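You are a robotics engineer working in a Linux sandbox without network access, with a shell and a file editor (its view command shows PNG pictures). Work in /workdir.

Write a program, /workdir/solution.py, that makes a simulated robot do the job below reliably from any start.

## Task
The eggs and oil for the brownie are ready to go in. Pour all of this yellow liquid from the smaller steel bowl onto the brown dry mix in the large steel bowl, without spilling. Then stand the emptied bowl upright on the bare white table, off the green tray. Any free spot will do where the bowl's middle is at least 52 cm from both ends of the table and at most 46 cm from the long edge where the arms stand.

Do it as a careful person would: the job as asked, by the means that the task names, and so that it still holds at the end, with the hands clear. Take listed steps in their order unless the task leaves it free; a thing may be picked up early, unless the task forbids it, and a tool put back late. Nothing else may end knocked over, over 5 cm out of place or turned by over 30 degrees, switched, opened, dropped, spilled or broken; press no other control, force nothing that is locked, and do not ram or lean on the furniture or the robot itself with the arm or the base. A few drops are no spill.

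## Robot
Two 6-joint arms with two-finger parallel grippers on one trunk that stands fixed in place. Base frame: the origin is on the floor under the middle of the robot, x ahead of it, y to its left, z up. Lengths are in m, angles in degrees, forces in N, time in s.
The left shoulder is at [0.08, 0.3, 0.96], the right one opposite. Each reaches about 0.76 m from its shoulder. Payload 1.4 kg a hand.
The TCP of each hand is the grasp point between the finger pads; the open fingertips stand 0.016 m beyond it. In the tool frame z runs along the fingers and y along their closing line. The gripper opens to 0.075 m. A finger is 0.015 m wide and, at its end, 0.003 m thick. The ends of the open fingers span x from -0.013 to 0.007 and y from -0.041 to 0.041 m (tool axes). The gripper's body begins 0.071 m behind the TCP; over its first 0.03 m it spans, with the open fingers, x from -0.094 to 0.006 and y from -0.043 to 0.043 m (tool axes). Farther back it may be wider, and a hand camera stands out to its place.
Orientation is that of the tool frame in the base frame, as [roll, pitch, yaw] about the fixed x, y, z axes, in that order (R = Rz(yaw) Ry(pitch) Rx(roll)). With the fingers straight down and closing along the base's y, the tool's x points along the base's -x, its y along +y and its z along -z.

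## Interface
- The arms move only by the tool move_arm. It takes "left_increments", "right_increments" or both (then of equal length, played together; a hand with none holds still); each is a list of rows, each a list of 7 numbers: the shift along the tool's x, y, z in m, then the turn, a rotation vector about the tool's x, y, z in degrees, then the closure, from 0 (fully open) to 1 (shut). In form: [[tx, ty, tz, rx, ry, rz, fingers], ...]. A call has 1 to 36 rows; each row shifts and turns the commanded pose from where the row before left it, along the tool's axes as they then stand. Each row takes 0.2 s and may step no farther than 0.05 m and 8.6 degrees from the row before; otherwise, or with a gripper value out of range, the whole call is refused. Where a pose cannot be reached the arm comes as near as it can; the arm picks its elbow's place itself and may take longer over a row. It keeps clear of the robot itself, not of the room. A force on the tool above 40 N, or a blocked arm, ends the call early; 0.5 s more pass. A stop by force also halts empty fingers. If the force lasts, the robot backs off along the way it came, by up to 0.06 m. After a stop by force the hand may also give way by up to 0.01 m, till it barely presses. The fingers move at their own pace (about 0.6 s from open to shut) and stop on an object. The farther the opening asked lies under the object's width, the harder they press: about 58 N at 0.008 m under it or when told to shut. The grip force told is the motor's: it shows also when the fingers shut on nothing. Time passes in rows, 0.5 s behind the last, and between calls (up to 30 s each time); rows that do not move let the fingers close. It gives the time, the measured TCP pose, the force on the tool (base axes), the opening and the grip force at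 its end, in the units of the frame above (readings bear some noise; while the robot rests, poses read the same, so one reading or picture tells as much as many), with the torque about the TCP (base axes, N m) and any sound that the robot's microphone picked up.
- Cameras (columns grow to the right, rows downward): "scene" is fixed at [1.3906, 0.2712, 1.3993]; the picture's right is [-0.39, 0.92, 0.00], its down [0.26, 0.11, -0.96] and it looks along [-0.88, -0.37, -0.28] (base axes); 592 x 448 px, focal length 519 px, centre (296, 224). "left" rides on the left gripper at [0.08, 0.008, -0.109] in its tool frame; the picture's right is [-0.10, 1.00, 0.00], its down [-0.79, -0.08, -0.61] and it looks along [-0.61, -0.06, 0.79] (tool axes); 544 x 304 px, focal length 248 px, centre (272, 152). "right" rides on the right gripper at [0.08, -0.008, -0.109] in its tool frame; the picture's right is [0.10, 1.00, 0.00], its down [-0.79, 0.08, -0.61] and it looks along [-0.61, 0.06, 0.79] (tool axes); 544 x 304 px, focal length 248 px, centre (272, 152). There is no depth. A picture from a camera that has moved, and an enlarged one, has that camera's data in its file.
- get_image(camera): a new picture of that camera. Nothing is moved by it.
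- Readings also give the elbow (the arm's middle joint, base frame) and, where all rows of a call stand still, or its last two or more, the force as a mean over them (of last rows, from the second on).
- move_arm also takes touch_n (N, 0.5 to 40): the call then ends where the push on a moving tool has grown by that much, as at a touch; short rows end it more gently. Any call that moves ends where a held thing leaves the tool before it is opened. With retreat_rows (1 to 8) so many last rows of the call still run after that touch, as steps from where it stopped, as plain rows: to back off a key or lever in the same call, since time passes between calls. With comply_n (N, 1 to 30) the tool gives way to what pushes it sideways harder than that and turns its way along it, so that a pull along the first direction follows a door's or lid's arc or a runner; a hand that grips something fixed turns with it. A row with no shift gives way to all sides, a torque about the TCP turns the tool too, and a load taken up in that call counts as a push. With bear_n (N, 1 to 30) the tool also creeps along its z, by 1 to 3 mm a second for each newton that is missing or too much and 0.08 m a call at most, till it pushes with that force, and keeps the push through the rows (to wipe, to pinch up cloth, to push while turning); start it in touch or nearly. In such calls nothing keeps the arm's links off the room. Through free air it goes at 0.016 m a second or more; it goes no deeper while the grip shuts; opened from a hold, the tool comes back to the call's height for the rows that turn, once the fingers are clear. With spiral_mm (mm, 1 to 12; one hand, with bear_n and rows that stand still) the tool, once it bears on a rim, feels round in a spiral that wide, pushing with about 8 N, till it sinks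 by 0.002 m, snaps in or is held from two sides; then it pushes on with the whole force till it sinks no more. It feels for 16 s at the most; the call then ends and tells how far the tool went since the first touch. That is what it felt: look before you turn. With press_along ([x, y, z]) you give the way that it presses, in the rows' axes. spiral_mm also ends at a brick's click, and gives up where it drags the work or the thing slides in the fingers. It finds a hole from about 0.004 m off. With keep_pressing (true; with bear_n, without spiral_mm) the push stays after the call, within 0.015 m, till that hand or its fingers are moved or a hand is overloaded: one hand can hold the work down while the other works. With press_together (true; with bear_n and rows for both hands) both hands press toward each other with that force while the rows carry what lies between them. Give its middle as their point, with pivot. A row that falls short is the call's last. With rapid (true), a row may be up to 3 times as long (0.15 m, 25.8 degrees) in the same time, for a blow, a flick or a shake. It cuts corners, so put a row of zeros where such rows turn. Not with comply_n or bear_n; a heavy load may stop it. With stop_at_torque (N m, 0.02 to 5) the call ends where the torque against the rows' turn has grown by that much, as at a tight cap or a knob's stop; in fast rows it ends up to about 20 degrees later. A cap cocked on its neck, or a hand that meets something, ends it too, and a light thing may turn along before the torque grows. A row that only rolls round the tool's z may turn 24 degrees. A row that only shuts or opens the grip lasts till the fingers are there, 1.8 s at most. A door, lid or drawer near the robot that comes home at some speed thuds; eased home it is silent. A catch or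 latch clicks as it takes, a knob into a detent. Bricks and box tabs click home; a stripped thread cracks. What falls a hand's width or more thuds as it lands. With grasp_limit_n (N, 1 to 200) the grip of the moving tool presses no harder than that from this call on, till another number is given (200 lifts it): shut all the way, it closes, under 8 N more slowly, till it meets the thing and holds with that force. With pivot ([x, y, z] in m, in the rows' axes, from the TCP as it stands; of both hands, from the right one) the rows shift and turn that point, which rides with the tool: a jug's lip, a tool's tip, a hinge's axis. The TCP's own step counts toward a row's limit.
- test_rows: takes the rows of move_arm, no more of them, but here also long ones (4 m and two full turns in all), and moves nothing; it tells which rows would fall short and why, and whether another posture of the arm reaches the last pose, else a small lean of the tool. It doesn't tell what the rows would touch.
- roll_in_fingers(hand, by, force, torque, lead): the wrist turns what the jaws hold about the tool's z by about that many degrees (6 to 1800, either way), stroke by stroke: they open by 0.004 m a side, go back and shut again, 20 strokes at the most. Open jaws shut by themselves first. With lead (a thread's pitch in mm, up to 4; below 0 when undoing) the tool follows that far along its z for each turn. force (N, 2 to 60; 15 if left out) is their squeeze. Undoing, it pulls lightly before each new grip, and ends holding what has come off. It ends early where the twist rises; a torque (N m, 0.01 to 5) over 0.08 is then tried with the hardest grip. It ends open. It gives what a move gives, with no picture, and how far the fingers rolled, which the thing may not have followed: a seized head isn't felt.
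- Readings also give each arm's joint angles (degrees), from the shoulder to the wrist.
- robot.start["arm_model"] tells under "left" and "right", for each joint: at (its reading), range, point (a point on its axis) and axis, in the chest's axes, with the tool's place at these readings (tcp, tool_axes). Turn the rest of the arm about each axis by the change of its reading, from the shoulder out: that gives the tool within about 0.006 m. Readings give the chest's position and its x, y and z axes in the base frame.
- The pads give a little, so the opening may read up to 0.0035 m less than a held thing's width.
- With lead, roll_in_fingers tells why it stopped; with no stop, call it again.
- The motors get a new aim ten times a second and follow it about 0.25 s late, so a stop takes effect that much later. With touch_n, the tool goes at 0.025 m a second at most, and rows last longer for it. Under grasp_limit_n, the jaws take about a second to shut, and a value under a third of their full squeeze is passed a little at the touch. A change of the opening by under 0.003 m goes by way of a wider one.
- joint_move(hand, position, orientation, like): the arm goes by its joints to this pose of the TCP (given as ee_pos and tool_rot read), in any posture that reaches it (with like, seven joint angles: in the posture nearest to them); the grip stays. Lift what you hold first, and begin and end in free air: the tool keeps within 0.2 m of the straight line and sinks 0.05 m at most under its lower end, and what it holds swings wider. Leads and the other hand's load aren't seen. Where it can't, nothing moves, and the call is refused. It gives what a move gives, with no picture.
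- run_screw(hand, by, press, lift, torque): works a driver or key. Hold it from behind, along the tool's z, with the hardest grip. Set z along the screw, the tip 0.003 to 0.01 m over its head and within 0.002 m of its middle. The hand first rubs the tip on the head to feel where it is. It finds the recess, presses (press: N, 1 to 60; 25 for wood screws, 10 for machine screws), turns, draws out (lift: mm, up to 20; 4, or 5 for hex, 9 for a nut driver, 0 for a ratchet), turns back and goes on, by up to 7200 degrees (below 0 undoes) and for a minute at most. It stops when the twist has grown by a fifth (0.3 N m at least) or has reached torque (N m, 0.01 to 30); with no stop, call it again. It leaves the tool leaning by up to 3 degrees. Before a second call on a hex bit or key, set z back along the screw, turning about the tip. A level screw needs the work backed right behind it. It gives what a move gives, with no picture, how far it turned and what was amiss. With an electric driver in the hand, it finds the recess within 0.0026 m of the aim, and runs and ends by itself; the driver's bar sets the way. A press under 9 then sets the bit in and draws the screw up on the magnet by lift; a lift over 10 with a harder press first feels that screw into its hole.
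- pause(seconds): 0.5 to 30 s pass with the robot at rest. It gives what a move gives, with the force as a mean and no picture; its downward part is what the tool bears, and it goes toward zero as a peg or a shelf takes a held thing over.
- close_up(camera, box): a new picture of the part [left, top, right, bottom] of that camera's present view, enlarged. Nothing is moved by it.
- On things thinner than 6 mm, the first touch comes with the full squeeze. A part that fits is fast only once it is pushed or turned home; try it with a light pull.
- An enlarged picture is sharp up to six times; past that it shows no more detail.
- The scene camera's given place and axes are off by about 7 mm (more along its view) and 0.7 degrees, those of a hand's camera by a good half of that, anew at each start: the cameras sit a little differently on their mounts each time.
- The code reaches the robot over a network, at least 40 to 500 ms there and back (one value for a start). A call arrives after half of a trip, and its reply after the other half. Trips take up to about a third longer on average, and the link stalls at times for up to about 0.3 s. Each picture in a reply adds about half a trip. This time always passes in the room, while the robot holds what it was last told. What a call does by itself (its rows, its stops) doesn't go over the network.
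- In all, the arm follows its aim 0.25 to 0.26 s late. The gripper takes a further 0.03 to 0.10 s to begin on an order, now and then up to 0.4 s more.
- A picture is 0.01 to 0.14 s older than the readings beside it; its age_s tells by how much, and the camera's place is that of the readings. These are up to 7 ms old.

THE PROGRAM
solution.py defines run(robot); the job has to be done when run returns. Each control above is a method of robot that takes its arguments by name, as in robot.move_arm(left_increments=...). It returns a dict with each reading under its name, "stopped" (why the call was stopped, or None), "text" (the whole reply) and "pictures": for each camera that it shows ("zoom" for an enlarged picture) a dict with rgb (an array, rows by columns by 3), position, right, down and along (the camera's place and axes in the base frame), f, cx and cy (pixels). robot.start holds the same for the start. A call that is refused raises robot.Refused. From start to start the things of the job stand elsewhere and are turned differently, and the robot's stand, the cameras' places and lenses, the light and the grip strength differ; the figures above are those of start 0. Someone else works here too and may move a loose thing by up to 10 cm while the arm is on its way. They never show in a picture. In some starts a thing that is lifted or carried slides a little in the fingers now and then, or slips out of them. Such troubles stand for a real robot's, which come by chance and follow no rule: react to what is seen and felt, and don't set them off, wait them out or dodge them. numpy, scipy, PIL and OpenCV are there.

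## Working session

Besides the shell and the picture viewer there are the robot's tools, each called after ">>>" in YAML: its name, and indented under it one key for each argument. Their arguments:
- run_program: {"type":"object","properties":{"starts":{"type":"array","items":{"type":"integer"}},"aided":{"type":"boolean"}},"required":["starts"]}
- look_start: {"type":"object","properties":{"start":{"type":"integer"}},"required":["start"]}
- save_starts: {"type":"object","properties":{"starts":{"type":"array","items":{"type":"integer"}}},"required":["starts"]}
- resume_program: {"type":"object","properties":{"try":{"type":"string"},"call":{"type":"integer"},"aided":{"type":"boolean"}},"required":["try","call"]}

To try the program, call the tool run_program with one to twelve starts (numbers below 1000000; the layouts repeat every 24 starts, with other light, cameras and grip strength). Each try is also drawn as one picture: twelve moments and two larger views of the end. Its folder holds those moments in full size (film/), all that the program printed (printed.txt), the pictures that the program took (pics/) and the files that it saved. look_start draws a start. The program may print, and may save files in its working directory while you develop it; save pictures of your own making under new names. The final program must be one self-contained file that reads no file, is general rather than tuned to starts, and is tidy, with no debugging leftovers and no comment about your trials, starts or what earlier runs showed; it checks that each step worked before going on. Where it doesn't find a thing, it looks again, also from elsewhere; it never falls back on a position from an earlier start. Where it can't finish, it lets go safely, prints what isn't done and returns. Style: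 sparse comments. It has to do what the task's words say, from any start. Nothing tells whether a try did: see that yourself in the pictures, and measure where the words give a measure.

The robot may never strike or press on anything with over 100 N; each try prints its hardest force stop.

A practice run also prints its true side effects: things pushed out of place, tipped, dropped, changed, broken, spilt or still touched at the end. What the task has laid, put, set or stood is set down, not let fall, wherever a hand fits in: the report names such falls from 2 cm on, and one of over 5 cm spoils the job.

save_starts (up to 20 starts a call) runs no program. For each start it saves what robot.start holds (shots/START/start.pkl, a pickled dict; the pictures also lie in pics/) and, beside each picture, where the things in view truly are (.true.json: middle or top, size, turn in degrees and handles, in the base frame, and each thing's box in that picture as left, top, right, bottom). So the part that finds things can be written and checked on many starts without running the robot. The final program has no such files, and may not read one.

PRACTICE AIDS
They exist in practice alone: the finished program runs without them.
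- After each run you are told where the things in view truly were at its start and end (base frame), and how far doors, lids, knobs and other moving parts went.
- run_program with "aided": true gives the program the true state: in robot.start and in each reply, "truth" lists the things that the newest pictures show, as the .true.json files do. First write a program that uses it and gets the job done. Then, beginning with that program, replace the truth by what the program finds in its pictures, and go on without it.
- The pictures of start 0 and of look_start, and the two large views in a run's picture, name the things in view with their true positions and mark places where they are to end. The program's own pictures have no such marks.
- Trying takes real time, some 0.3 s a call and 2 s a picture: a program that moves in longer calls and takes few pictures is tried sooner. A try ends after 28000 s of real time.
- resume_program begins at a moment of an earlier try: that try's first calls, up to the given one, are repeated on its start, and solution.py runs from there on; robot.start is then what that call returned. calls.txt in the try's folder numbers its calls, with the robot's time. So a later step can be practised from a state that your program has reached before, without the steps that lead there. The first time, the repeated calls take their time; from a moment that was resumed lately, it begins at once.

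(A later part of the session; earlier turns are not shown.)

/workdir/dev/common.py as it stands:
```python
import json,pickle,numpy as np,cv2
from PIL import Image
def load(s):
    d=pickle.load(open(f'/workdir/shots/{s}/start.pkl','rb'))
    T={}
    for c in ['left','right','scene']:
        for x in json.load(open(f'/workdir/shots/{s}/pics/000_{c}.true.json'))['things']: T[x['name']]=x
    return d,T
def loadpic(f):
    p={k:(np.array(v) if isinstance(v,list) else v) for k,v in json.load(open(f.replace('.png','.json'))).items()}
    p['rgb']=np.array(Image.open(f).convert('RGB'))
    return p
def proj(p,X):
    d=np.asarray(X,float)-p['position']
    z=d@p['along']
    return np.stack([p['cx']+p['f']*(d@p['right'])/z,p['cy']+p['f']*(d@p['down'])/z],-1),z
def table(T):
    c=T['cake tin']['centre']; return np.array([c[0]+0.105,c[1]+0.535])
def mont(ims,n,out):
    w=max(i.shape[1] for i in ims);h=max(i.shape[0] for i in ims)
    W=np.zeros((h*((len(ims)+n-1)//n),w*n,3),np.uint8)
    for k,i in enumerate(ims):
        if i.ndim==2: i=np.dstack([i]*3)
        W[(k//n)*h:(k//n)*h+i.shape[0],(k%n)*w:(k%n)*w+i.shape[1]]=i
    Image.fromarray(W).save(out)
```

View /tmp/a.png

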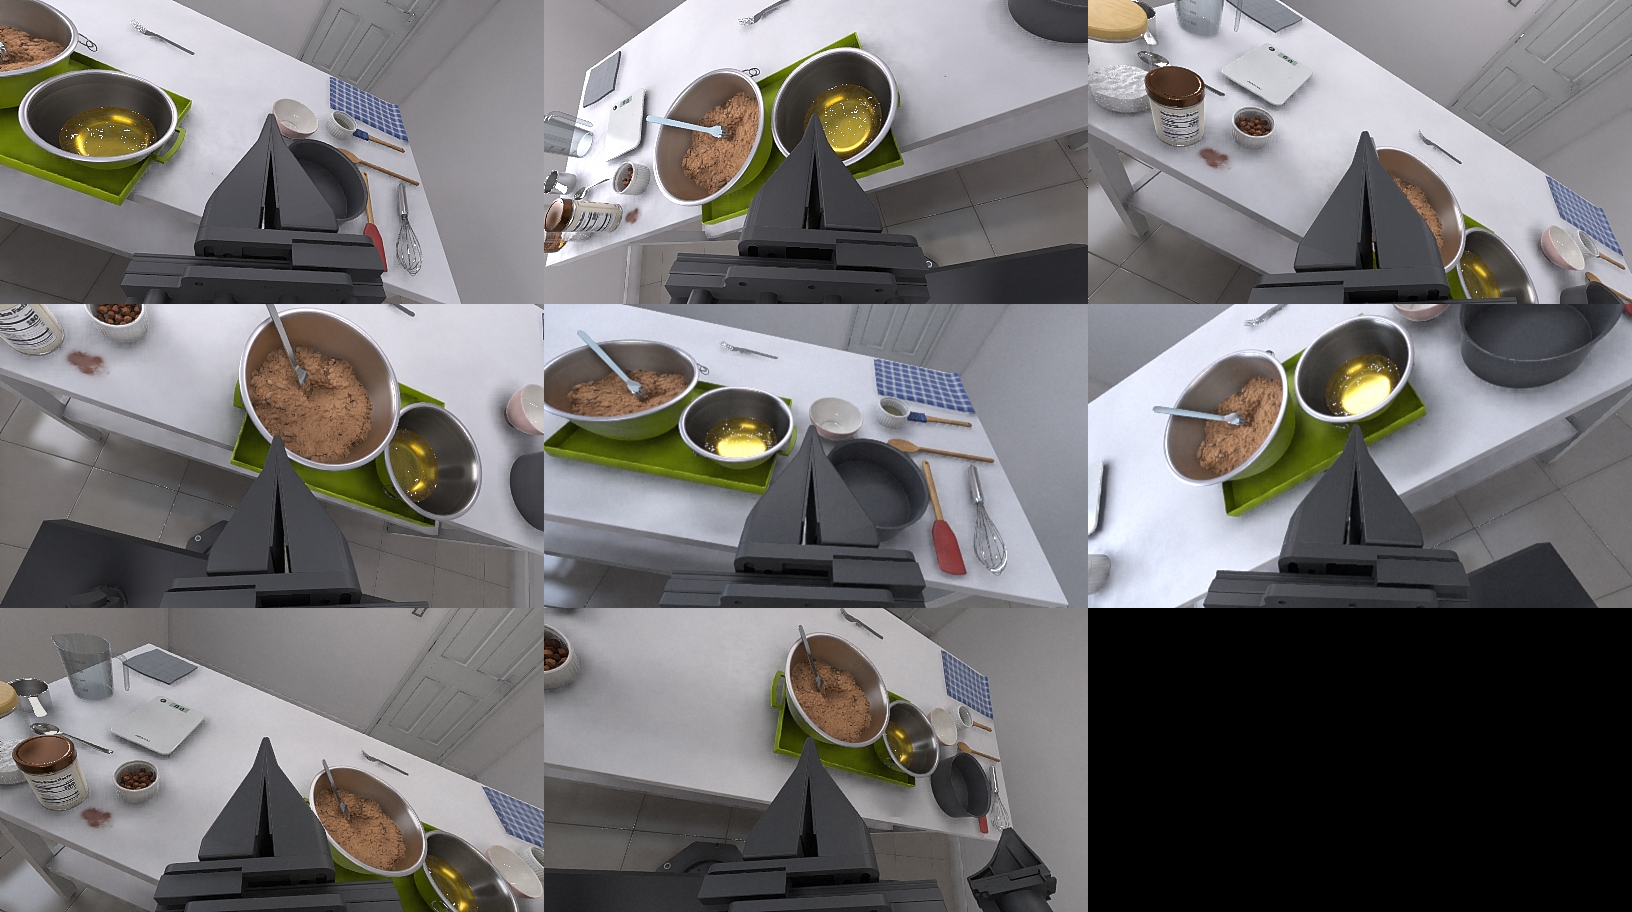

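View /tmp/b.png

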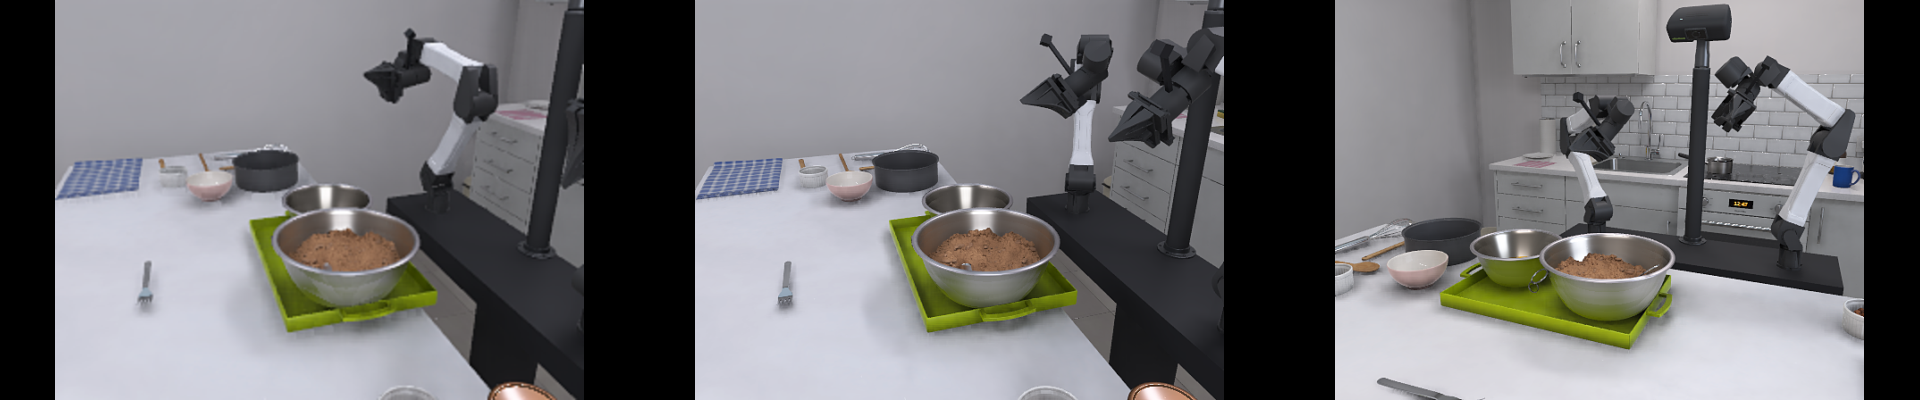

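```bash
cd /workdir/dev; cat > p1_geom.py <<'E'
"""Pours the liquid from the small steel bowl onto the dry mix and stands that bowl on the table."""
from collections import namedtuple

import cv2
import numpy as np
from scipy import ndimage
from scipy.optimize import least_squares
from scipy.spatial.transform import Rotation

X, Y, Z = np.eye(3)
inv = np.linalg.inv

TABLE_Z, TABLE_LENGTH, TABLE_WIDTH = 0.9, 1.8, 0.8
END_DISTANCE, EDGE_DISTANCE = 0.52, 0.46
TRAY_FLOOR, TRAY_HEIGHT = 0.004, 0.03

# A bowl's frame lies in the middle of its flange ring, z up. The profile is (depth below it, radius).
Bowl = namedtuple("Bowl", "radius flange height profile")
SMALL = Bowl(0.1046, 0.0049, 0.090,
             ((0.0, 0.1095), (0.008, 0.099), (0.03, 0.091), (0.06, 0.078), (0.08, 0.066), (0.09, 0.05)))
LARGE = Bowl(0.1345, 0.0055, 0.113,
             ((0.0, 0.14), (0.008, 0.129), (0.04, 0.118), (0.075, 0.102), (0.1, 0.086), (0.113, 0.065)))
FLANGE_HALF_HEIGHT = 0.002


class Trouble(Exception):
    """A step can't be carried out."""


# ---------------------------------------------------------------- geometry

def norm(v):
    return np.linalg.norm(v, axis=-1)


def unit(v):
    return v / np.maximum(norm(v), 1e-12)[..., None]


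def frame(R=np.eye(3), p=(0, 0, 0)):
    R, p = np.asarray(R, float), np.asarray(p, float)
    T = np.zeros(np.broadcast_shapes(R.shape[:-2], p.shape[:-1]) + (4, 4))
    T[..., :3, :3], T[..., :3, 3], T[..., 3, 3] = R, p, 1
    return T


def shift(p):
    return frame(p=p)


def spin(axis, degrees, p=(0, 0, 0)):
    a = np.radians(degrees)
    R = np.zeros(np.shape(a) + (3, 3))
    i, j = (axis + 1) % 3, (axis + 2) % 3
    R[..., axis, axis] = 1
    R[..., i, i] = R[..., j, j] = np.cos(a)
    R[..., j, i], R[..., i, j] = np.sin(a), -np.sin(a)
    return frame(R, p)


def step(x):
    """The frame of a shift and a rotation vector in degrees."""
    x = np.asarray(x, float)
    return frame(Rotation.from_rotvec(x[..., 3:], degrees=True).as_matrix(), x[..., :3])


def between(A, B):
    D = inv(A) @ B
    return np.concatenate([D[..., :3, 3], Rotation.from_matrix(D[..., :3, :3]).as_rotvec(degrees=True)], -1)


def nudge(T, x):
    """T shifted along, and turned on the spot about, the base's axes."""
    S = step(x)
    return frame(S[..., :3, :3] @ T[..., :3, :3], T[..., :3, 3] + S[..., :3, 3])


def carry(T, points):
    return points @ np.swapaxes(T[..., :3, :3], -1, -2) + T[..., None, :3, 3]


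def circle(n):
    a = np.arange(n) * 2 * np.pi / n
    return np.stack([np.cos(a), np.sin(a), 0 * a], -1)


def tilt(T):
    return np.degrees(np.arccos(np.clip(T[..., 2, 2], -1, 1)))


def bearing(v):
    return np.degrees(np.arctan2(v[..., 1], v[..., 0]))


def wrap(degrees):
    return (degrees + 180) % 360 - 180


def segment_distance(p, a, b):
    u = np.clip(np.sum((p - a) * (b - a), -1) / np.sum((b - a) ** 2, -1), 0, 1)
    return norm(p - a - u[..., None] * (b - a))


E
cat > p2_vision.py <<'E'
# ---------------------------------------------------------------- rims in pictures

class View:
    """A picture with the camera's pose as read (nominal) and as corrected (pose)."""

    def __init__(self, picture, pose=None):
        self.rgb = np.asarray(picture["rgb"], np.float32)
        self.f, self.centre = picture["f"], np.array([picture["cx"], picture["cy"]]) - 0.5
        axes = np.stack([picture[k] for k in ("right", "down", "along")], 1)
        self.nominal = frame(Rotation.from_matrix(axes).as_matrix(), picture["position"])
        self.pose = self.nominal if pose is None else pose
        # Bare steel is bright in blue, where the tray, the mix and the liquid are dark.
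        self.blue = np.log(cv2.GaussianBlur(self.rgb[..., 2], (0, 0), max(0.6, self.f / 1500)) + 30)

    def pixels(self, local):
        return local[..., :2] * (self.f / np.maximum(local[..., 2:], 1e-3)) + self.centre

    def project(self, points):
        return self.pixels(carry(inv(self.pose), points))

    @staticmethod
    def sample(image, uv):
        """Values at the pixels uv, NaN outside of the picture."""
        flat = np.clip(uv, -10, 1e4).astype(np.float32).reshape(-1, 2)
        padded = np.resize(flat, (-(-len(flat) // 1024), 1024, 2))
        out = cv2.remap(image, padded, None, cv2.INTER_LINEAR, borderValue=(np.nan,) * 4)
        return out.reshape((-1,) + image.shape[2:])[:len(flat)].reshape(uv.shape[:-1] + image.shape[2:])


def band(local, bowl, n):
    """The flange of a bowl posed in the camera's frame: its middle line, outward direction and half width."""
    radial = circle(n) @ np.swapaxes(local[..., :3, :3], -1, -2)
    axis, middle = local[..., None, :3, 2], local[..., None, :3, 3]
    points = middle + bowl.radius * radial
    r, z = np.sum(points * radial, -1, keepdims=True), np.sum(points * axis, -1, keepdims=True)
    length = np.hypot(r, z)
    out_r, out_z = abs(z) / length, -np.sign(z) * r / length
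    return points, out_r * radial + out_z * axis, np.hypot(bowl.flange * out_r, FLANGE_HALF_HEIGHT * out_z)


def rim_score(view, local, bowl, n=40):
    """From 0 to 1: how much of the flange shows as a bright ring round a darker inside."""
    points, out, half = band(local, bowl, n)
    reach = out * (half + 0.003 + points[..., 2:] / view.f)
    inner, on, outer = (view.sample(view.blue, view.pixels(points + k * reach)) for k in (-1, 0, 1))
    score = 0.6 * np.clip((on - inner) / 0.35, -0.5, 1) + 0.4 * np.clip((on - outer) / 0.25, -0.1, 1)
    return np.nan_to_num(score).mean(-1)


def search(score, seeds, spread):
    """Climbs from the best of the seeds to the top of score."""
    rng = np.random.default_rng(0)
    values = np.concatenate([score(part) for part in np.array_split(seeds, 1 + len(seeds) // 2000)])
    for k in range(9):
        best = np.argsort(-values)[:max(12, 100 >> k // 2)]
        seeds, values = seeds[best], values[best]
        a, b, c = seeds[rng.integers(len(seeds), size=(3, 700))]
        new = a + (b - c) * rng.uniform(0, 1, (700, 1)) ** 2 + rng.normal(size=a.shape) * spread * 0.7 ** k
        seeds, values = np.r_[seeds, new], np.r_[values, score(new)]
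    return seeds[values.argmax()], values.max()


def rim_rays(view, local, bowl, reach):
    """Sight lines through the middle of the flange, sought within reach of where it is expected."""
    n, pitch = 96, 0.0004
    points, out, half = band(local, bowl, n)
    offsets = np.arange(-reach, reach + pitch / 2, pitch)
    blur = np.maximum(0.001, 0.8 * points[:, 2:] / view.f)

    def at(extra):
        return view.sample(view.blue, view.pixels(points[:, None] + out[:, None] * (offsets + extra)[..., None]))

    rise, fall = at(blur - half) - at(-blur - half), at(half - blur) - at(half + blur)
    response = np.nan_to_num(np.sqrt(np.maximum(rise, 0) + 0.02) * np.sqrt(np.maximum(fall, -0.3 * fall) + 0.02))
    best = response.argmax(1)
    strength = response[np.arange(n), best]
    index = np.flatnonzero((strength > 0.06) & (best > 0) & (best < len(offsets) - 1))
    rays = unit(points + out * offsets[best, None])
    return index, rays[index], np.minimum(1, strength[index] / 0.2), n


def rim_misfit(local, bowl, found):
    index, rays, _, n = found
    points, out, _ = band(local, bowl, n)
    return np.sum(rays * out[index], -1) * norm(points[index])


def standing(bowl, xy, floor=TRAY_FLOOR):
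    return shift([xy[0], xy[1], TABLE_Z + floor + bowl.height])


def scan(view, bowl, low, high, lift=(-0.018, -0.006, 0.006, 0.018)):
    """The best match for an upright bowl between the corners low and high, and its score."""
    heights = standing(bowl, low)[2, 3] + np.array(lift)
    grid = np.meshgrid(np.arange(low[0], high[0], 0.007), np.arange(low[1], high[1], 0.007), heights)
    seeds = np.stack(grid, -1).reshape(-1, 3)
    seeds = seeds[np.isfinite(view.sample(view.blue, view.project(seeds)))]
    if not len(seeds):
        return None, 0.0
    to_camera = inv(view.pose)
    p, value = search(lambda p: rim_score(view, to_camera @ shift(p), bowl)
                      - 10 * np.maximum(0, abs(p[:, 2] - heights.mean()) - max(lift) - 0.008), seeds, 0.003)
    return shift(p), value


E
cat > t1.py <<'E'
from common import *
import time
exec(open('p1_geom.py').read()+open('p2_vision.py').read())
np.set_printoptions(precision=3,suppress=True)
for s in range(40):
    d,T=load(s);v=View(d['pictures']['scene']);t=time.time();o=[]
    for b,n in((SMALL,'small'),(LARGE,'large')):
        B,val=scan(v,b,(.25,-.7),(.95,.7));tr=standing(b,T[n+' mixing bowl']['centre'])
        o+=[((B-tr)[:3,3]*1000).round(),round(val,2)]
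    print(s,*o,round(time.time()-t,1))
E
python3 t1.py
```

```text
0 [-12. -26. -22.] 0.77 [ -2. -17. -13.] 0.94 2.0
1 [ 4.  7. -7.] 1.0 [  5. -20.  12.] 0.78 2.3
2 [ 8. -8.  9.] 0.95 [-13. -11.   3.] 0.96 2.1
3 [  91. -319.   -1.] 0.63 [ -0.  14. -10.] 0.93 2.0
4 [-8.  3. -6.] 0.94 [ 7.  0. -6.] 0.86 1.5
5 [ -8. -10.  -9.] 0.85 [ -8.  -3. -11.] 0.88 1.6
6 [-15. -13. -11.] 0.66 [-15.   1. -10.] 0.82 2.0
7 [ 3. 10.  5.] 0.98 [ 2. 11.  6.] 0.86 1.9
8 [-19. -51. -25.] 0.72 [  2. -22. -13.] 0.95 1.9
9 [-9. -7. -8.] 0.87 [16. -7. -4.] 0.83 1.7
10 [-19. -17. -12.] 0.82 [ 5.  1. -2.] 0.96 1.8
11 [-20.  -5.   9.] 0.65 [-20.  12.  13.] 0.79 2.2
12 [  5.  -4. -21.] 0.99 [ 15.  -1. -14.] 0.92 2.8
13 [  20. -345.  -13.] 0.64 [-11.  14. -16.] 0.95 1.9
14 [-19.  30. -15.] 0.92 [-15.  21.  -8.] 0.8 2.9
15 [ 13. -17.  -9.] 0.98 [ 12. -19.  -9.] 0.87 3.0
16 [-31.  18.  -2.] 0.91 [-15.  18.  -2.] 0.89 2.8
17 [-10.  -1. -11.] 0.89 [-24.  -1. -21.] 0.92 1.8
18 [10. 16. -1.] 0.89 [18. 12.  1.] 0.83 2.0
19 [-19.   2.   0.] 0.93 [-2.  1.  6.] 0.86 2.3
20 [ -8. -18.  -1.] 0.77 [16.  1.  8.] 0.96 1.9
21 [-10.  28. -17.] 0.94 [-11.  37. -18.] 0.81 2.4
22 [-34. -32. -10.] 0.64 [-5. -7.  2.] 0.95 1.9
23 [ -7.  14. -12.] 0.9 [ 6. 16. -7.] 0.91 1.7
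24 [-5. -2.  3.] 0.78 [-2.  2.  4.] 0.95 1.8
25 [-13.  -8.   1.] 0.61 [-3. 25. 10.] 0.87 2.1
26 [ -4.  10. -18.] 0.96 [  2.  13. -14.] 0.88 2.1
27 [ -9. -20.   4.] 0.69 [ 8.  2. 12.] 0.94 1.9
28 [-12.   6. -20.] 0.77 [ 8. 20. -8.] 0.95 2.1
29 [-6. -1. -3.] 0.84 [ 6.  6. -1.] 0.95 1.9
30 [-22.  -5. -26.] 0.92 [ -6.  -2. -21.] 0.92 2.3
31 [ -6. -28. -19.] 0.63 [-0.  4. -9.] 0.9 3.8
32 [-27.   3. -18.] 0.84 [-5. 13. -8.] 0.93 2.4
33 [  4. -21.  -6.] 0.6 [12. 12.  3.] 0.84 2.7
34 [12. 12. 14.] 0.94 [25. 12. 12.] 0.83 2.5
35 [-10.   9. -11.] 1.0 [-12.   9.  -8.] 0.83 2.4
36 [  8. -25. -10.] 0.63 [  5. -18. -11.] 0.86 2.1
37 [  2. -11.  15.] 0.99 [  0. -13.  19.] 0.91 2.3
38 [ -8. -27.  -5.] 0.62 [10. 15. 14.] 0.81 2.6
39 [ 9. -2.  8.] 0.96 [14. -6. 10.] 0.86 2.1
```

```bash
cd /workdir/dev; cat > p4_arm.py <<'E'
# ---------------------------------------------------------------- arms

# Joints: base yaw, shoulder, elbow, wrist pitch, wrist yaw, roll.
LOWER, UPPER = np.array([[-148, -88, 2, -88, -88, -118], [148, 118, 175, 88, 88, 118]])
STIFFNESS = np.array([80, 80, 80, 10, 10, 10])
SHOULDER, UPPER_ARM, FOREARM, WRIST = 0.02, 0.264, np.array([0.245, 0, 0.06]), 0.074
TOOL = spin(1, 90, [0.1663, 0, -0.044])
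REST = np.array([0, -42, 88, 75, 0, 0.0])
OPENING = 0.075
CAMERA_BOX = np.array([[0.087, 0, -0.118]])


def hand_balls(closure):
    """Balls (x, y, z, radius) in the tool frame that cover the gripper and its camera."""
    half = OPENING * (1 - closure) / 2
    finger = [(-0.003, 0.002, 0.006, 0.012), (-0.02, 0.004, -0.028, 0.022),
              (-0.015, 0.015, -0.06, 0.025), (-0.07, 0.015, -0.06, 0.025)]
    return np.array([(x, side * (half + y), z, r) for x, y, z, r in finger for side in (-1, 1)]
                    + [(-0.044, 0, -0.1, 0.055), (-0.044, 0, -0.166, 0.055), (0.04, 0, -0.112, 0.015),
                       (*CAMERA_BOX[0], 0.022)])


class Arm:
    def __init__(self, robot, side):
        self.robot, self.side, self.sign = robot, side, 1 if side == "left" else -1
        points = np.array(robot.start["arm_model"][side]["point"]) + robot.start["chest position"]
        self.base = np.array([*points[0, :2], points[1, 2]])
        self.reply = robot.start
        self.command = self.measured()
        self.camera = View(robot.start["pictures"][side])
        self.mount = inv(self.command) @ self.camera.nominal
        self.q = self.solve(self.command)[0]
        self.closure, self.load, self.load_at, self.trim = 0.0, 0.0, np.zeros(3), np.zeros(6)

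    def reading(self, name):
        return self.reply[f"{self.side}_{name}"]

    def measured(self):
        return frame(Rotation.from_euler("xyz", self.reading("tool_rot"), degrees=True).as_matrix(),
                     self.reading("ee_pos"))

    def links(self, q):
        parts = [spin(2, q[..., 0], self.base), spin(1, q[..., 1], SHOULDER * X),
                 spin(1, q[..., 2] - 90, UPPER_ARM * Z), spin(1, q[..., 3], FOREARM),
                 spin(2, q[..., 4], WRIST * X), spin(0, q[..., 5]), TOOL]
        for k in range(1, 7):
            parts[k] = parts[k - 1] @ parts[k]
        return parts

    def tool(self, q=None):
        return self.links(self.q if q is None else q)[6]

    def solve(self, T):
        """Joint angles for tool poses, and the room left to the arm's limits, in degrees."""
        wrist = T @ inv(TOOL)
        w = wrist[..., :3, 3] - self.base
        yaw = bearing(w)
        M = spin(2, -yaw) @ wrist
        pitch = np.arctan2(-M[..., 2, 0], M[..., 0, 0])
        u, v = norm(w[..., :2]) - SHOULDER - WRIST * np.cos(pitch), w[..., 2] + WRIST * np.sin(pitch)
        d, a, b = np.hypot(u, v), UPPER_ARM, norm(FOREARM)
        upper = np.pi / 2 - np.arctan2(v, u) - np.arccos(np.clip((a * a + d * d - b * b) / (2 * a * d), -1, 1))
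        fore = (np.arccos(np.clip((b * b + d * d - a * a) / (2 * b * d), -1, 1)) - np.arctan2(v, u)
                + np.arctan2(FOREARM[2], FOREARM[0]))
        q = np.degrees(np.stack([np.radians(yaw), upper, fore - upper + np.pi / 2, pitch - fore,
                                 np.arcsin(np.clip(M[..., 1, 0], -1, 1)),
                                 np.arctan2(-M[..., 1, 2], M[..., 1, 1])], -1))
        return q, np.minimum(np.minimum(q - LOWER, UPPER - q).min(-1), 500 * (a + b - d))

    def balls(self, q, closure=1.0):
        """Centres and radii of balls that cover the hand and the forearm."""
        links, hand = self.links(q), hand_balls(closure)
        forearm = carry(links[2], np.linspace(0, 1, 5)[:, None] * FOREARM)
        return np.concatenate([carry(links[6], hand[:, :3]), forearm], -2), np.r_[hand[:, 3], [0.05] * 5]

    def self_gap(self, q):
        """The gap between the camera and its own arm, or between the arm and the trunk's post."""
        links = self.links(q)
        box = carry(links[6], CAMERA_BOX)[..., 0, :]
        shoulder, elbow, wrist = (links[k][..., :3, 3] for k in (1, 2, 3))
        own = np.minimum(segment_distance(box, shoulder, elbow), segment_distance(box, elbow, wrist)) - 0.06
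        centres, radii = self.balls(q, 0.0)
        return np.minimum(own, (norm(centres[..., :2]) - radii).min(-1) - 0.04)

    def sag(self, q):
        """How far each joint yields, in degrees, to one newton of load."""
        links = self.links(q)
        at = carry(links[6], self.load_at[None])[..., 0, :]
        torque = [np.sum(np.cross(at - T[..., :3, 3], -Z) * T[..., :3, axis], -1)
                  for T, axis in zip(links, (2, 1, 1, 1, 2, 0))]
        return np.degrees(np.stack(torque, -1) / STIFFNESS)

    def lag(self):
        return self.q - self.solve(self.measured())[0]

    def line(self, goal, n=12):
        start = self.tool()
        return self.solve(start @ step(np.linspace(0, 1, n + 1)[1:, None] * between(start, goal)))[0]

    def follow(self, path, speed=0.1, load=None, trim=None):
        """Moves through joint postures with soft starts and stops, leading the sag under the load."""
        path = np.vstack([self.q, path])
        knots = np.linspace(0, 1, len(path))
        load = self.load if load is None else load
        loads = np.r_[self.load, load] if np.ndim(load) else self.load + knots * (load - self.load)
        trims = self.trim + knots[:, None] * (0 if trim is None else trim - self.trim)
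        states = np.c_[path, trims, loads]

        def state(u):
            return np.stack([np.interp(u, knots, column) for column in states.T], -1)

        def command(s):
            return self.tool(np.clip(s[:, :6] + s[:, 6:12] - s[:, 12:] * self.sag(s[:, :6]), LOWER + 1, UPPER - 1))

        u = np.linspace(0, 1, 400)
        poses = command(state(u))
        d = between(poses[:-1], poses[1:])
        length = np.r_[0, np.cumsum(np.maximum(norm(d[:, :3]), norm(d[:, 3:]) / 220) + 1e-9)]
        rows = max(2, int(np.ceil(length[-1] / (0.2 * speed) * 1.35)))
        calls = -(-rows // 36)
        n = -(-rows // calls)
        pace = np.minimum(1, 4 * np.minimum(np.arange(n) + 0.5, n - 0.5 - np.arange(n)) / n)
        for k in range(calls):
            s = state(np.interp((k + np.cumsum(pace) / pace.sum()) / calls * length[-1], length, u))
            self.q, self.trim, self.load = s[-1, :6], s[-1, 6:12], s[-1, 12]
            self.send(command(s))

    def send(self, poses):
        steps = between(np.concatenate([[self.command], poses[:-1]]), poses)
        rows = [row + [self.closure] for row in steps.tolist()]
        self.reply = self.robot.move_arm(**{f"{self.side}_increments": rows})
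        self.command = poses[-1]
        DBG.move(self, len(rows))  # DBG
        if self.reply["stopped"] or "out of reach" in self.reply["text"]:
            self.q, self.trim = self.solve(self.measured())[0], np.zeros(6)
            self.command = self.tool(self.q - self.load * self.sag(self.q))
            raise Trouble(f"the {self.side} arm stopped early ({self.reply['stopped'] or 'out of reach'})")

    def settle(self):
        """Takes out what is left between the wanted and the measured posture."""
        self.follow([self.q], 0.03, trim=np.clip(self.trim + 0.8 * self.lag(), -6, 6))

    def grip(self, closure, rows=4):
        self.closure = closure
        self.send(np.array([self.command] * rows))

    def viewpoint(self, groups, near, pull, gap):
        """A posture that shows the weighted groups of points past the shut fingers, from close to near."""
        rng = np.random.default_rng(0)
        middle = np.mean([points.mean(0) for points, _ in groups], 0)
        limit = self.camera.centre / self.camera.f

        def rate(x):
            along = unit(middle + x[:, 3:6] - x[:, :3])
            right = unit(np.cross(along, Y))
            eye = frame(np.stack([right, np.cross(along, right), along], -1), x[:, :3]) @ spin(2, x[:, 6])
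            q, room = self.solve(eye @ inv(self.mount))
            value = (-pull * norm(x[:, :3] - near) - 0.3 * np.maximum(0, 8 - room)
                     - 100 * np.maximum(0, 0.03 - self.self_gap(q)) - 100 * np.maximum(0, -gap(q)))
            for points, weight in groups:
                local = carry(inv(eye), points)
                u, v = (local[..., k] / np.maximum(local[..., 2], 1e-3) for k in (0, 1))
                past = np.maximum(0.76 * (abs(u) - 0.75 * (v + 0.2)), np.minimum(abs(u) - 0.33, 0.3 - v))
                inside = np.minimum(np.minimum(limit[0] - abs(u), limit[1] - abs(v)), np.maximum(past, abs(u) - 0.6))
                value = value + weight * np.clip(inside / 0.08, 0, 1).mean(1)
            return value, q

        x = np.array([[0.22, self.base[1], 1.3, 0, 0, 0, 0]])
        spread = np.array([0.08, 0.14, 0.07, 0.1, 0.1, 0, 40])
        x = x + rng.normal(size=(8000, 7)) * spread * [1, 1, 1, 1, 1, 1, 5]
        for k in range(7):
            x = x[np.argsort(-rate(x)[0])[:max(3, 40 >> k)]]
            x = np.r_[x, x[rng.integers(len(x), size=1200)] + rng.normal(size=(1200, 7)) * spread * 0.4 * 0.7 ** k]
        value, q = rate(x)
        DBG.say("viewpoint", self.side, x[value.argmax(), :3], value.max(), q[value.argmax()].round())  # DBG
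        return q[value.argmax()]


E
cat > dbg.py <<'E'
import pickle, time
np.set_printoptions(precision=3, suppress=True, linewidth=200)
class DBG:
    log = []
    t0 = time.process_time()
    @staticmethod
    def say(*a):
        print(*[round(float(x), 3) if isinstance(x, (float, np.floating)) else x for x in a])
    @staticmethod
    def keep(kind, **kw):
        DBG.log.append(dict(kind=kind, **kw))
    @staticmethod
    def move(arm, n):
        r = arm.reply; M = arm.measured(); D = arm.tool()
        DBG.keep('move', side=arm.side, q=arm.q.copy(), cmd=arm.command, meas=M, load=arm.load, load_at=arm.load_at, trim=arm.trim.copy(), reply={k: v for k, v in r.items() if k != 'pictures'})
        ex = [l for l in r['text'].split('\n') if not l.startswith(('left_', 'right_', 'chest', 'clock')) and 'joints allow' not in l]
        t = {x['name']: x for x in r.get('truth', [])}.get('small mixing bowl')
        print('  ', arm.side[0], n, 't', r['clock'], 'e', ((M - D)[:3, 3] * 1000).round(), Rotation.from_matrix(M[:3, :3] @ D[:3, :3].T).as_rotvec(degrees=True).round(1), 'ld %.1f' % arm.load,
              'F', np.round(arm.reading('force')), 'w', arm.reading('width'), round(arm.reading('finger_force')), r['stopped'] or '', ex or '', (t['centre'], t['tilt']) if t and arm.load_at.any() else '')
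    @staticmethod
    def save():
        pickle.dump(DBG.log, open('log.pkl', 'wb'))
        print('cpu', round(time.process_time() - DBG.t0))
        print(' ' * 2500)


E
cat > exp3.py <<'E'
def run(robot):
    T={x['name']:x for x in robot.start['truth']};S=np.array(T['small mixing bowl']['centre'])+[0,0,.046];L=np.array(T['large mixing bowl']['centre'])+[0,0,.058]
    DBG.keep('start',start=robot.start)
    v=View(robot.start['pictures']['scene']);circ=circle(10)
    uv=v.project(np.r_[S+.15*circ,L+.18*circ]);lo,hi=uv.min(0),uv.max(0)
    DBG.keep('pic',cam='zoom',pic=robot.close_up(camera='scene',box=[*lo,*hi])['pictures']['zoom'])
    arms=[Arm(robot,'right'),Arm(robot,'left')]
    for a in arms:
        if a.command[2,3]<1: a.follow(a.line(shift([-.02,0,1.02-a.command[2,3]])@a.command))
        a.closure=1
        a.follow([REST],.17)
    rims=[(S+.11*circ,1),(L+.14*circ,1)]
    def look(a,groups,near,pull):
        def gap(q):
            c,r=a.balls(q);return np.minimum(np.maximum(c[...,2]-1.13,.25-c[...,0])-r,a.sign*c[...,1]-r-.02).min(-1)
        q=a.viewpoint(groups,np.array(near),pull,gap)
        print(a.self_gap(np.linspace(a.q,q,20)).min())
        a.follow([q],.17)
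        DBG.keep('pic',cam=a.side,pic=robot.get_image(camera=a.side)['pictures'][a.side],meas=a.measured())
    look(arms[0],rims+[(np.array([[x,-1.05,.9] for x in(.5,.65,.8,.95)]),1.5)],[.2,-.4,1.4],.5)
    for a in arms:
        zone=np.array([.45,(S[1]-.2 if a.sign<0 else L[1]+.27),.9])
        look(a,rims+[(np.r_[zone+.17*circ,zone+.08*circ],3)],zone+[0,0,.45],2)
    DBG.save()
E
cat p1_geom.py dbg.py p2_vision.py p4_arm.py exp3.py > ../solution.py
python3 - <<'E'
from common import *
exec(open('../solution.py').read())
class R: start=load(3)[0]
a=Arm(R,'right');b=Arm(R,'left')
print(a.self_gap(np.array([-75,-34,110,74.3,76.5,106.9])),b.self_gap(np.array([-63,-36,101,69.3,73.7,108.5])),a.self_gap(np.array([-78,-26,104,77,75,110.])),a.self_gap(np.array([53,-40,110,75,-54,-110.])),a.self_gap(REST),a.self_gap(a.q),a.tool(REST)[:3,3],a.q,a.tool()-a.command)
E
```

```text
0.03273891544437764 0.03658743581347766 0.03603156117325185 0.0601346211997858 0.06510449283016187 0.078423080168593 [ 0.221 -0.3    1.208] [-15.402   7.423 119.132  53.679  -0.275 -16.002] [[-0.  0. -0. -0.]
 [ 0.  0.  0.  0.]
 [ 0.  0. -0.  0.]
 [ 0.  0.  0.  0.]]
```

```bash
cd /workdir/runs; python3 - <<'E'
from PIL import Image
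W=Image.new('RGB',(1500,500))
for k,(f,b) in enumerate([('005_start3/film/04_19s.png',(350,10,510,170)),('005_start3/film/08_45s.png',(380,0,640,260))]+[(sorted(__import__('glob').glob('005_start22/film/*'))[8],(400,0,600,200))]):
    print(f);W.paste(Image.open(f).crop(b).resize((500,500),Image.LANCZOS).point(lambda v:255*(v/255)**.6),(500*k,0))
W.save('/tmp/a.png')
E
```

```text
005_start3/film/04_19s.png
005_start3/film/08_45s.png
005_start22/film/08_41s.png
```

View /tmp/a.png

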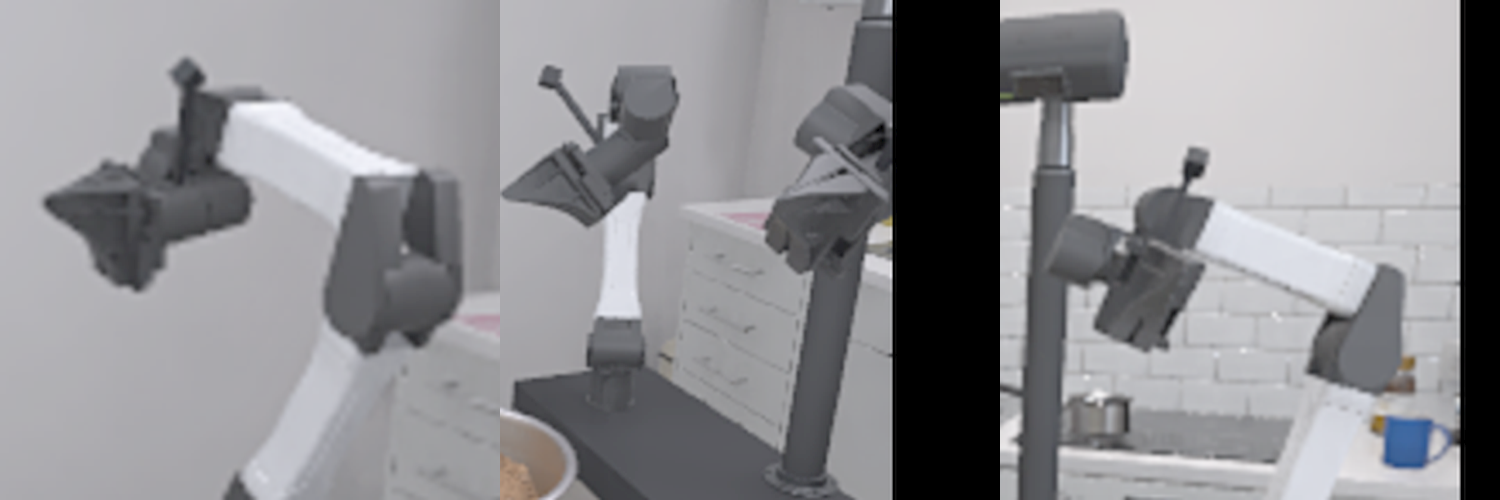

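```bash
cd /workdir/dev; python3 - <<'E'
s=open('p4_arm.py').read()
s=s.replace("""        return q, np.minimum(np.minimum(q - LOWER, UPPER - q).min(-1), 500 * (a + b - d))
""","""        return q, np.minimum.reduce([np.minimum(q - LOWER, UPPER - q).min(-1), 500 * (a + b - d),
                                     WRIST_BEND - abs(q[..., 3]) - abs(q[..., 4])])
""")
s=s.replace("STIFFNESS =","WRIST_BEND = 132  # of pitch and yaw together, beyond which the hand nears the forearm\nSTIFFNESS =",1)
open('p4_arm.py','w').write(s)
E
cat p1_geom.py dbg.py p2_vision.py p4_arm.py exp3.py > ../solution.py
```

```text
(no output)
```

>>> run_program:
  starts: [3,22,7,10,5,33]
  aided: true

```text
start 3: the program ran to its end; ended at 27 s after 11 calls; force stops 0; side effects: none; picture: runs/006_start3/film.png
truly, at the start (base frame, m): small mixing bowl middle [0.442, -0.161, 0.95], turned 90.0 degrees; large mixing bowl middle [0.482, 0.084, 0.961], turned 90.0 degrees; white table top [0.62, -0.05, 0.9], turned 90.0 degrees; hazelnut dish middle [0.52, 0.445, 0.923], turned 90.0 degrees; fork middle [0.534, 0.143, 0.98], turned -111.0 degrees; cake tin middle [0.515, -0.585, 0.937], turned 90.0 degrees; lid middle [0.44, 0.55, 1.02], turned 75.0 degrees; serving tray middle [0.479, -0.028, 0.915], turned 90.0 degrees; silicone spatula middle [0.515, -0.745, 0.906], turned -178.0 degrees; cereal bowl middle [0.698, -0.497, 0.931], turned 90.0 degrees
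truly, at the end (base frame, m): small mixing bowl middle [0.442, -0.161, 0.95], turned 90.0 degrees; large mixing bowl middle [0.482, 0.084, 0.961], turned 90.0 degrees; white table top [0.62, -0.05, 0.9], turned 90.0 degrees; small hanging ring middle [0.363, -0.099, 0.965], turned to 90.0 degrees (shut 8.0, open 100.0); fork middle [0.534, 0.143, 0.98], turned -111.0 degrees; serving tray middle [0.479, -0.028, 0.915], turned 90.0 degrees; large hanging ring middle [0.592, -0.017, 0.992], turned to 33.2 degrees (shut 8.0, open 100.0); split ring middle [0.606, -0.021, 0.973], turned to 0.0 degrees (shut -70.0, open 70.0)
truly, parts that move: split ring turns from -70 (shut) to 70 (open) degrees: 0 at the start, 0 to 0 on the way, 0 at the end; small hanging ring turns from 8 (shut) to 100 (open) degrees: 90 at the start, 90 to 90 on the way, 90 at the end; large hanging ring turns from 8 (shut) to 100 (open) degrees: 33.2 at the start, 33.2 to 33.2 on the way, 33.2 at the end

start 22: the program ran to its end; ended at 23 s after 9 calls; force stops 0; side effects: none; picture: runs/006_start22/film.png
truly, at the start (base frame, m): small mixing bowl middle [0.532, -0.298, 0.95], turned 90.0 degrees; large mixing bowl middle [0.572, -0.053, 0.961], turned 90.0 degrees; hazelnut dish middle [0.47, 0.445, 0.923], turned 90.0 degrees; lid middle [0.39, 0.55, 1.02], turned 75.0 degrees; cocoa tin middle [0.39, 0.55, 0.963], turned 75.0 degrees; cake tin middle [0.465, -0.585, 0.937], turned 90.0 degrees; silicone spatula middle [0.465, -0.745, 0.906], turned -178.0 degrees; cereal bowl middle [0.648, -0.497, 0.931], turned 90.0 degrees; fork middle [0.624, 0.006, 0.98], turned -111.0 degrees
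truly, at the end (base frame, m): small mixing bowl middle [0.532, -0.298, 0.95], turned 90.0 degrees; large mixing bowl middle [0.572, -0.053, 0.961], turned 90.0 degrees; white table top [0.57, -0.05, 0.9], turned 90.0 degrees; serving tray middle [0.569, -0.165, 0.915], turned 90.0 degrees; large hanging ring middle [0.682, -0.154, 0.992], turned to 33.2 degrees (shut 8.0, open 100.0); split ring middle [0.696, -0.158, 0.973], turned to 0.0 degrees (shut -70.0, open 70.0); fork middle [0.624, 0.006, 0.98], turned -111.0 degrees
truly, parts that move: small hanging ring turns from 8 (shut) to 100 (open) degrees: 90 at the start, 90 to 90 on the way, 90 at the end; large hanging ring turns from 8 (shut) to 100 (open) degrees: 33.2 at the start, 33.2 to 33.2 on the way, 33.2 at the end; split ring turns from -70 (shut) to 70 (open) degrees: 0 at the start, 0 to 0 on the way, 0 at the end

start 7: the program ran to its end; ended at 30 s after 11 calls; force stops 0; side effects: none; picture: runs/006_start7/film.png
truly, at the start (base frame, m): small mixing bowl middle [0.518, -0.011, 0.95], turned 90.0 degrees; large mixing bowl middle [0.558, 0.234, 0.961], turned 90.0 degrees; white table top [0.62, 0.1, 0.9], turned 90.0 degrees; cake tin middle [0.515, -0.435, 0.937], turned 90.0 degrees; hazelnut dish middle [0.52, 0.595, 0.923], turned 90.0 degrees; fork middle [0.61, 0.293, 0.98], turned -111.0 degrees; cocoa tin middle [0.44, 0.7, 0.963], turned 75.0 degrees; serving tray middle [0.555, 0.122, 0.915], turned 90.0 degrees; lid middle [0.44, 0.7, 1.02], turned 75.0 degrees; cereal bowl middle [0.698, -0.347, 0.931], turned 90.0 degrees
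truly, at the end (base frame, m): small mixing bowl middle [0.518, -0.011, 0.95], turned 90.0 degrees; large mixing bowl middle [0.558, 0.234, 0.961], turned 90.0 degrees; white table top [0.62, 0.1, 0.9], turned 90.0 degrees; small hanging ring middle [0.439, 0.051, 0.965], turned to 90.0 degrees (shut 8.0, open 100.0); fork middle [0.61, 0.293, 0.98], turned -111.0 degrees; serving tray middle [0.555, 0.122, 0.915], turned 90.0 degrees
truly, parts that move: small hanging ring turns from 8 (shut) to 100 (open) degrees: 90 at the start, 90 to 90 on the way, 90 at the end

start 10: the program ran to its end; ended at 22 s after 9 calls; force stops 0; side effects: none; picture: runs/006_start10/film.png
truly, at the start (base frame, m): small mixing bowl middle [0.387, -0.161, 0.95], turned 90.0 degrees; large mixing bowl middle [0.427, 0.084, 0.961], turned 90.0 degrees; white table top [0.57, -0.05, 0.9], turned 90.0 degrees; fork middle [0.479, 0.143, 0.98], turned -111.0 degrees; hazelnut dish middle [0.47, 0.445, 0.923], turned 90.0 degrees; lid middle [0.39, 0.55, 1.02], turned 75.0 degrees; cocoa tin middle [0.39, 0.55, 0.963], turned 75.0 degrees; cake tin middle [0.465, -0.585, 0.937], turned 90.0 degrees; silicone spatula middle [0.465, -0.745, 0.906], turned -178.0 degrees; serving tray middle [0.424, -0.028, 0.915], turned 90.0 degrees; large hanging ring middle [0.537, -0.017, 0.992], turned to 33.2 degrees (shut 8.0, open 100.0); split ring middle [0.551, -0.021, 0.973], turned to 0.0 degrees (shut -70.0, open 70.0); cereal bowl middle [0.648, -0.497, 0.931], turned 90.0 degrees
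truly, at the end (base frame, m): small mixing bowl middle [0.387, -0.161, 0.95], turned 90.0 degrees; large mixing bowl middle [0.427, 0.084, 0.961], turned 90.0 degrees; white table top [0.57, -0.05, 0.9], turned 90.0 degrees; small hanging ring middle [0.308, -0.099, 0.965], turned to 90.0 degrees (shut 8.0, open 100.0); fork middle [0.479, 0.143, 0.98], turned -111.0 degrees; serving tray middle [0.424, -0.028, 0.915], turned 90.0 degrees; large hanging ring middle [0.537, -0.017, 0.992], turned to 33.2 degrees (shut 8.0, open 100.0); split ring middle [0.551, -0.021, 0.973], turned to 0.0 degrees (shut -70.0, open 70.0)
truly, parts that move: large hanging ring turns from 8 (shut) to 100 (open) degrees: 33.2 at the start, 33.2 to 33.2 on the way, 33.2 at the end; split ring turns from -70 (shut) to 70 (open) degrees: 0 at the start, 0 to 0 on the way, 0 at the end; small hanging ring turns from 8 (shut) to 100 (open) degrees: 90 at the start, 90 to 90 on the way, 90 at the end

start 5: the program ran to its end; ended at 22 s after 9 calls; force stops 0; side effects: none; picture: runs/006_start5/film.png
truly, at the start (base frame, m): small mixing bowl middle [0.532, -0.158, 0.95], turned 90.0 degrees; large mixing bowl middle [0.572, 0.087, 0.961], turned 90.0 degrees; white table top [0.57, -0.15, 0.9], turned 90.0 degrees; lid middle [0.39, 0.45, 1.02], turned 75.0 degrees; cocoa tin middle [0.39, 0.45, 0.963], turned 75.0 degrees; hazelnut dish middle [0.47, 0.345, 0.923], turned 90.0 degrees; sugar jar middle [0.4, 0.57, 0.982], turned 90.0 degrees; cake tin middle [0.465, -0.685, 0.937], turned 90.0 degrees; fork middle [0.624, 0.146, 0.98], turned -111.0 degrees; kitchen scale middle [0.685, 0.425, 0.909], turned 90.0 degrees; small hanging ring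 middle [0.453, -0.096, 0.965], turned to 90.0 degrees (shut 8.0, open 100.0); serving tray middle [0.569, -0.025, 0.915], turned 90.0 degrees; cereal bowl middle [0.648, -0.597, 0.931], turned 90.0 degrees
truly, at the end (base frame, m): small mixing bowl middle [0.532, -0.158, 0.95], turned 90.0 degrees; large mixing bowl middle [0.572, 0.087, 0.961], turned 90.0 degrees; white table top [0.57, -0.15, 0.9], turned 90.0 degrees; small hanging ring middle [0.453, -0.096, 0.965], turned to 90.0 degrees (shut 8.0, open 100.0); lid middle [0.39, 0.45, 1.02], turned 75.0 degrees; hazelnut dish middle [0.47, 0.345, 0.923], turned 90.0 degrees; cocoa tin middle [0.39, 0.45, 0.963], turned 75.0 degrees; serving tray middle [0.569, -0.025, 0.915], turned 90.0 degrees; fork middle [0.624, 0.146, 0.98], turned -111.0 degrees; large hanging ring middle [0.682, -0.014, 0.992], turned to 33.2 degrees (shut 8.0, open 100.0); split ring middle [0.696, -0.018, 0.973], turned to 0.0 degrees (shut -70.0, open 70.0)
truly, parts that move: small hanging ring turns from 8 (shut) to 100 (open) degrees: 90 at the start, 90 to 90 on the way, 90 at the end; large hanging ring turns from 8 (shut) to 100 (open) degrees: 33.2 at the start, 33.2 to 33.2 on the way, 33.2 at the end; split ring turns from -70 (shut) to 70 (open) degrees: 0 at the start, 0 to 0 on the way, 0 at the end

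start 33: the program ran to its end; ended at 21 s after 9 calls; force stops 0; side effects: none; picture: runs/006_start33/film.png
truly, at the start (base frame, m): small mixing bowl middle [0.597, -0.211, 0.95], turned 90.0 degrees; large mixing bowl middle [0.637, 0.034, 0.961], turned 90.0 degrees; white table top [0.57, -0.1, 0.9], turned 90.0 degrees; lid middle [0.39, 0.5, 1.02], turned 75.0 degrees; hazelnut dish middle [0.47, 0.395, 0.923], turned 90.0 degrees; cocoa tin middle [0.39, 0.5, 0.963], turned 75.0 degrees; cake tin middle [0.465, -0.635, 0.937], turned 90.0 degrees; sugar jar middle [0.4, 0.62, 0.982], turned 90.0 degrees; silicone spatula middle [0.465, -0.795, 0.906], turned -178.0 degrees; spoon middle [0.515, 0.6, 0.909], turned 98.0 degrees; small hanging ring middle [0.518, -0.149, 0.965], turned to 90.0 degrees (shut 8.0, open 100.0); cereal bowl middle [0.648, -0.547, 0.931], turned 90.0 degrees; fork middle [0.689, 0.093, 0.98], turned -111.0 degrees
truly, at the end (base frame, m): small mixing bowl middle [0.597, -0.211, 0.95], turned 90.0 degrees; large mixing bowl middle [0.637, 0.034, 0.961], turned 90.0 degrees; white table top [0.57, -0.1, 0.9], turned 90.0 degrees; small hanging ring middle [0.518, -0.149, 0.965], turned to 90.0 degrees (shut 8.0, open 100.0); lid middle [0.39, 0.5, 1.02], turned 75.0 degrees; hazelnut dish middle [0.47, 0.395, 0.923], turned 90.0 degrees
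truly, parts that move: small hanging ring turns from 8 (shut) to 100 (open) degrees: 90 at the start, 90 to 90 on the way, 90 at the end
```

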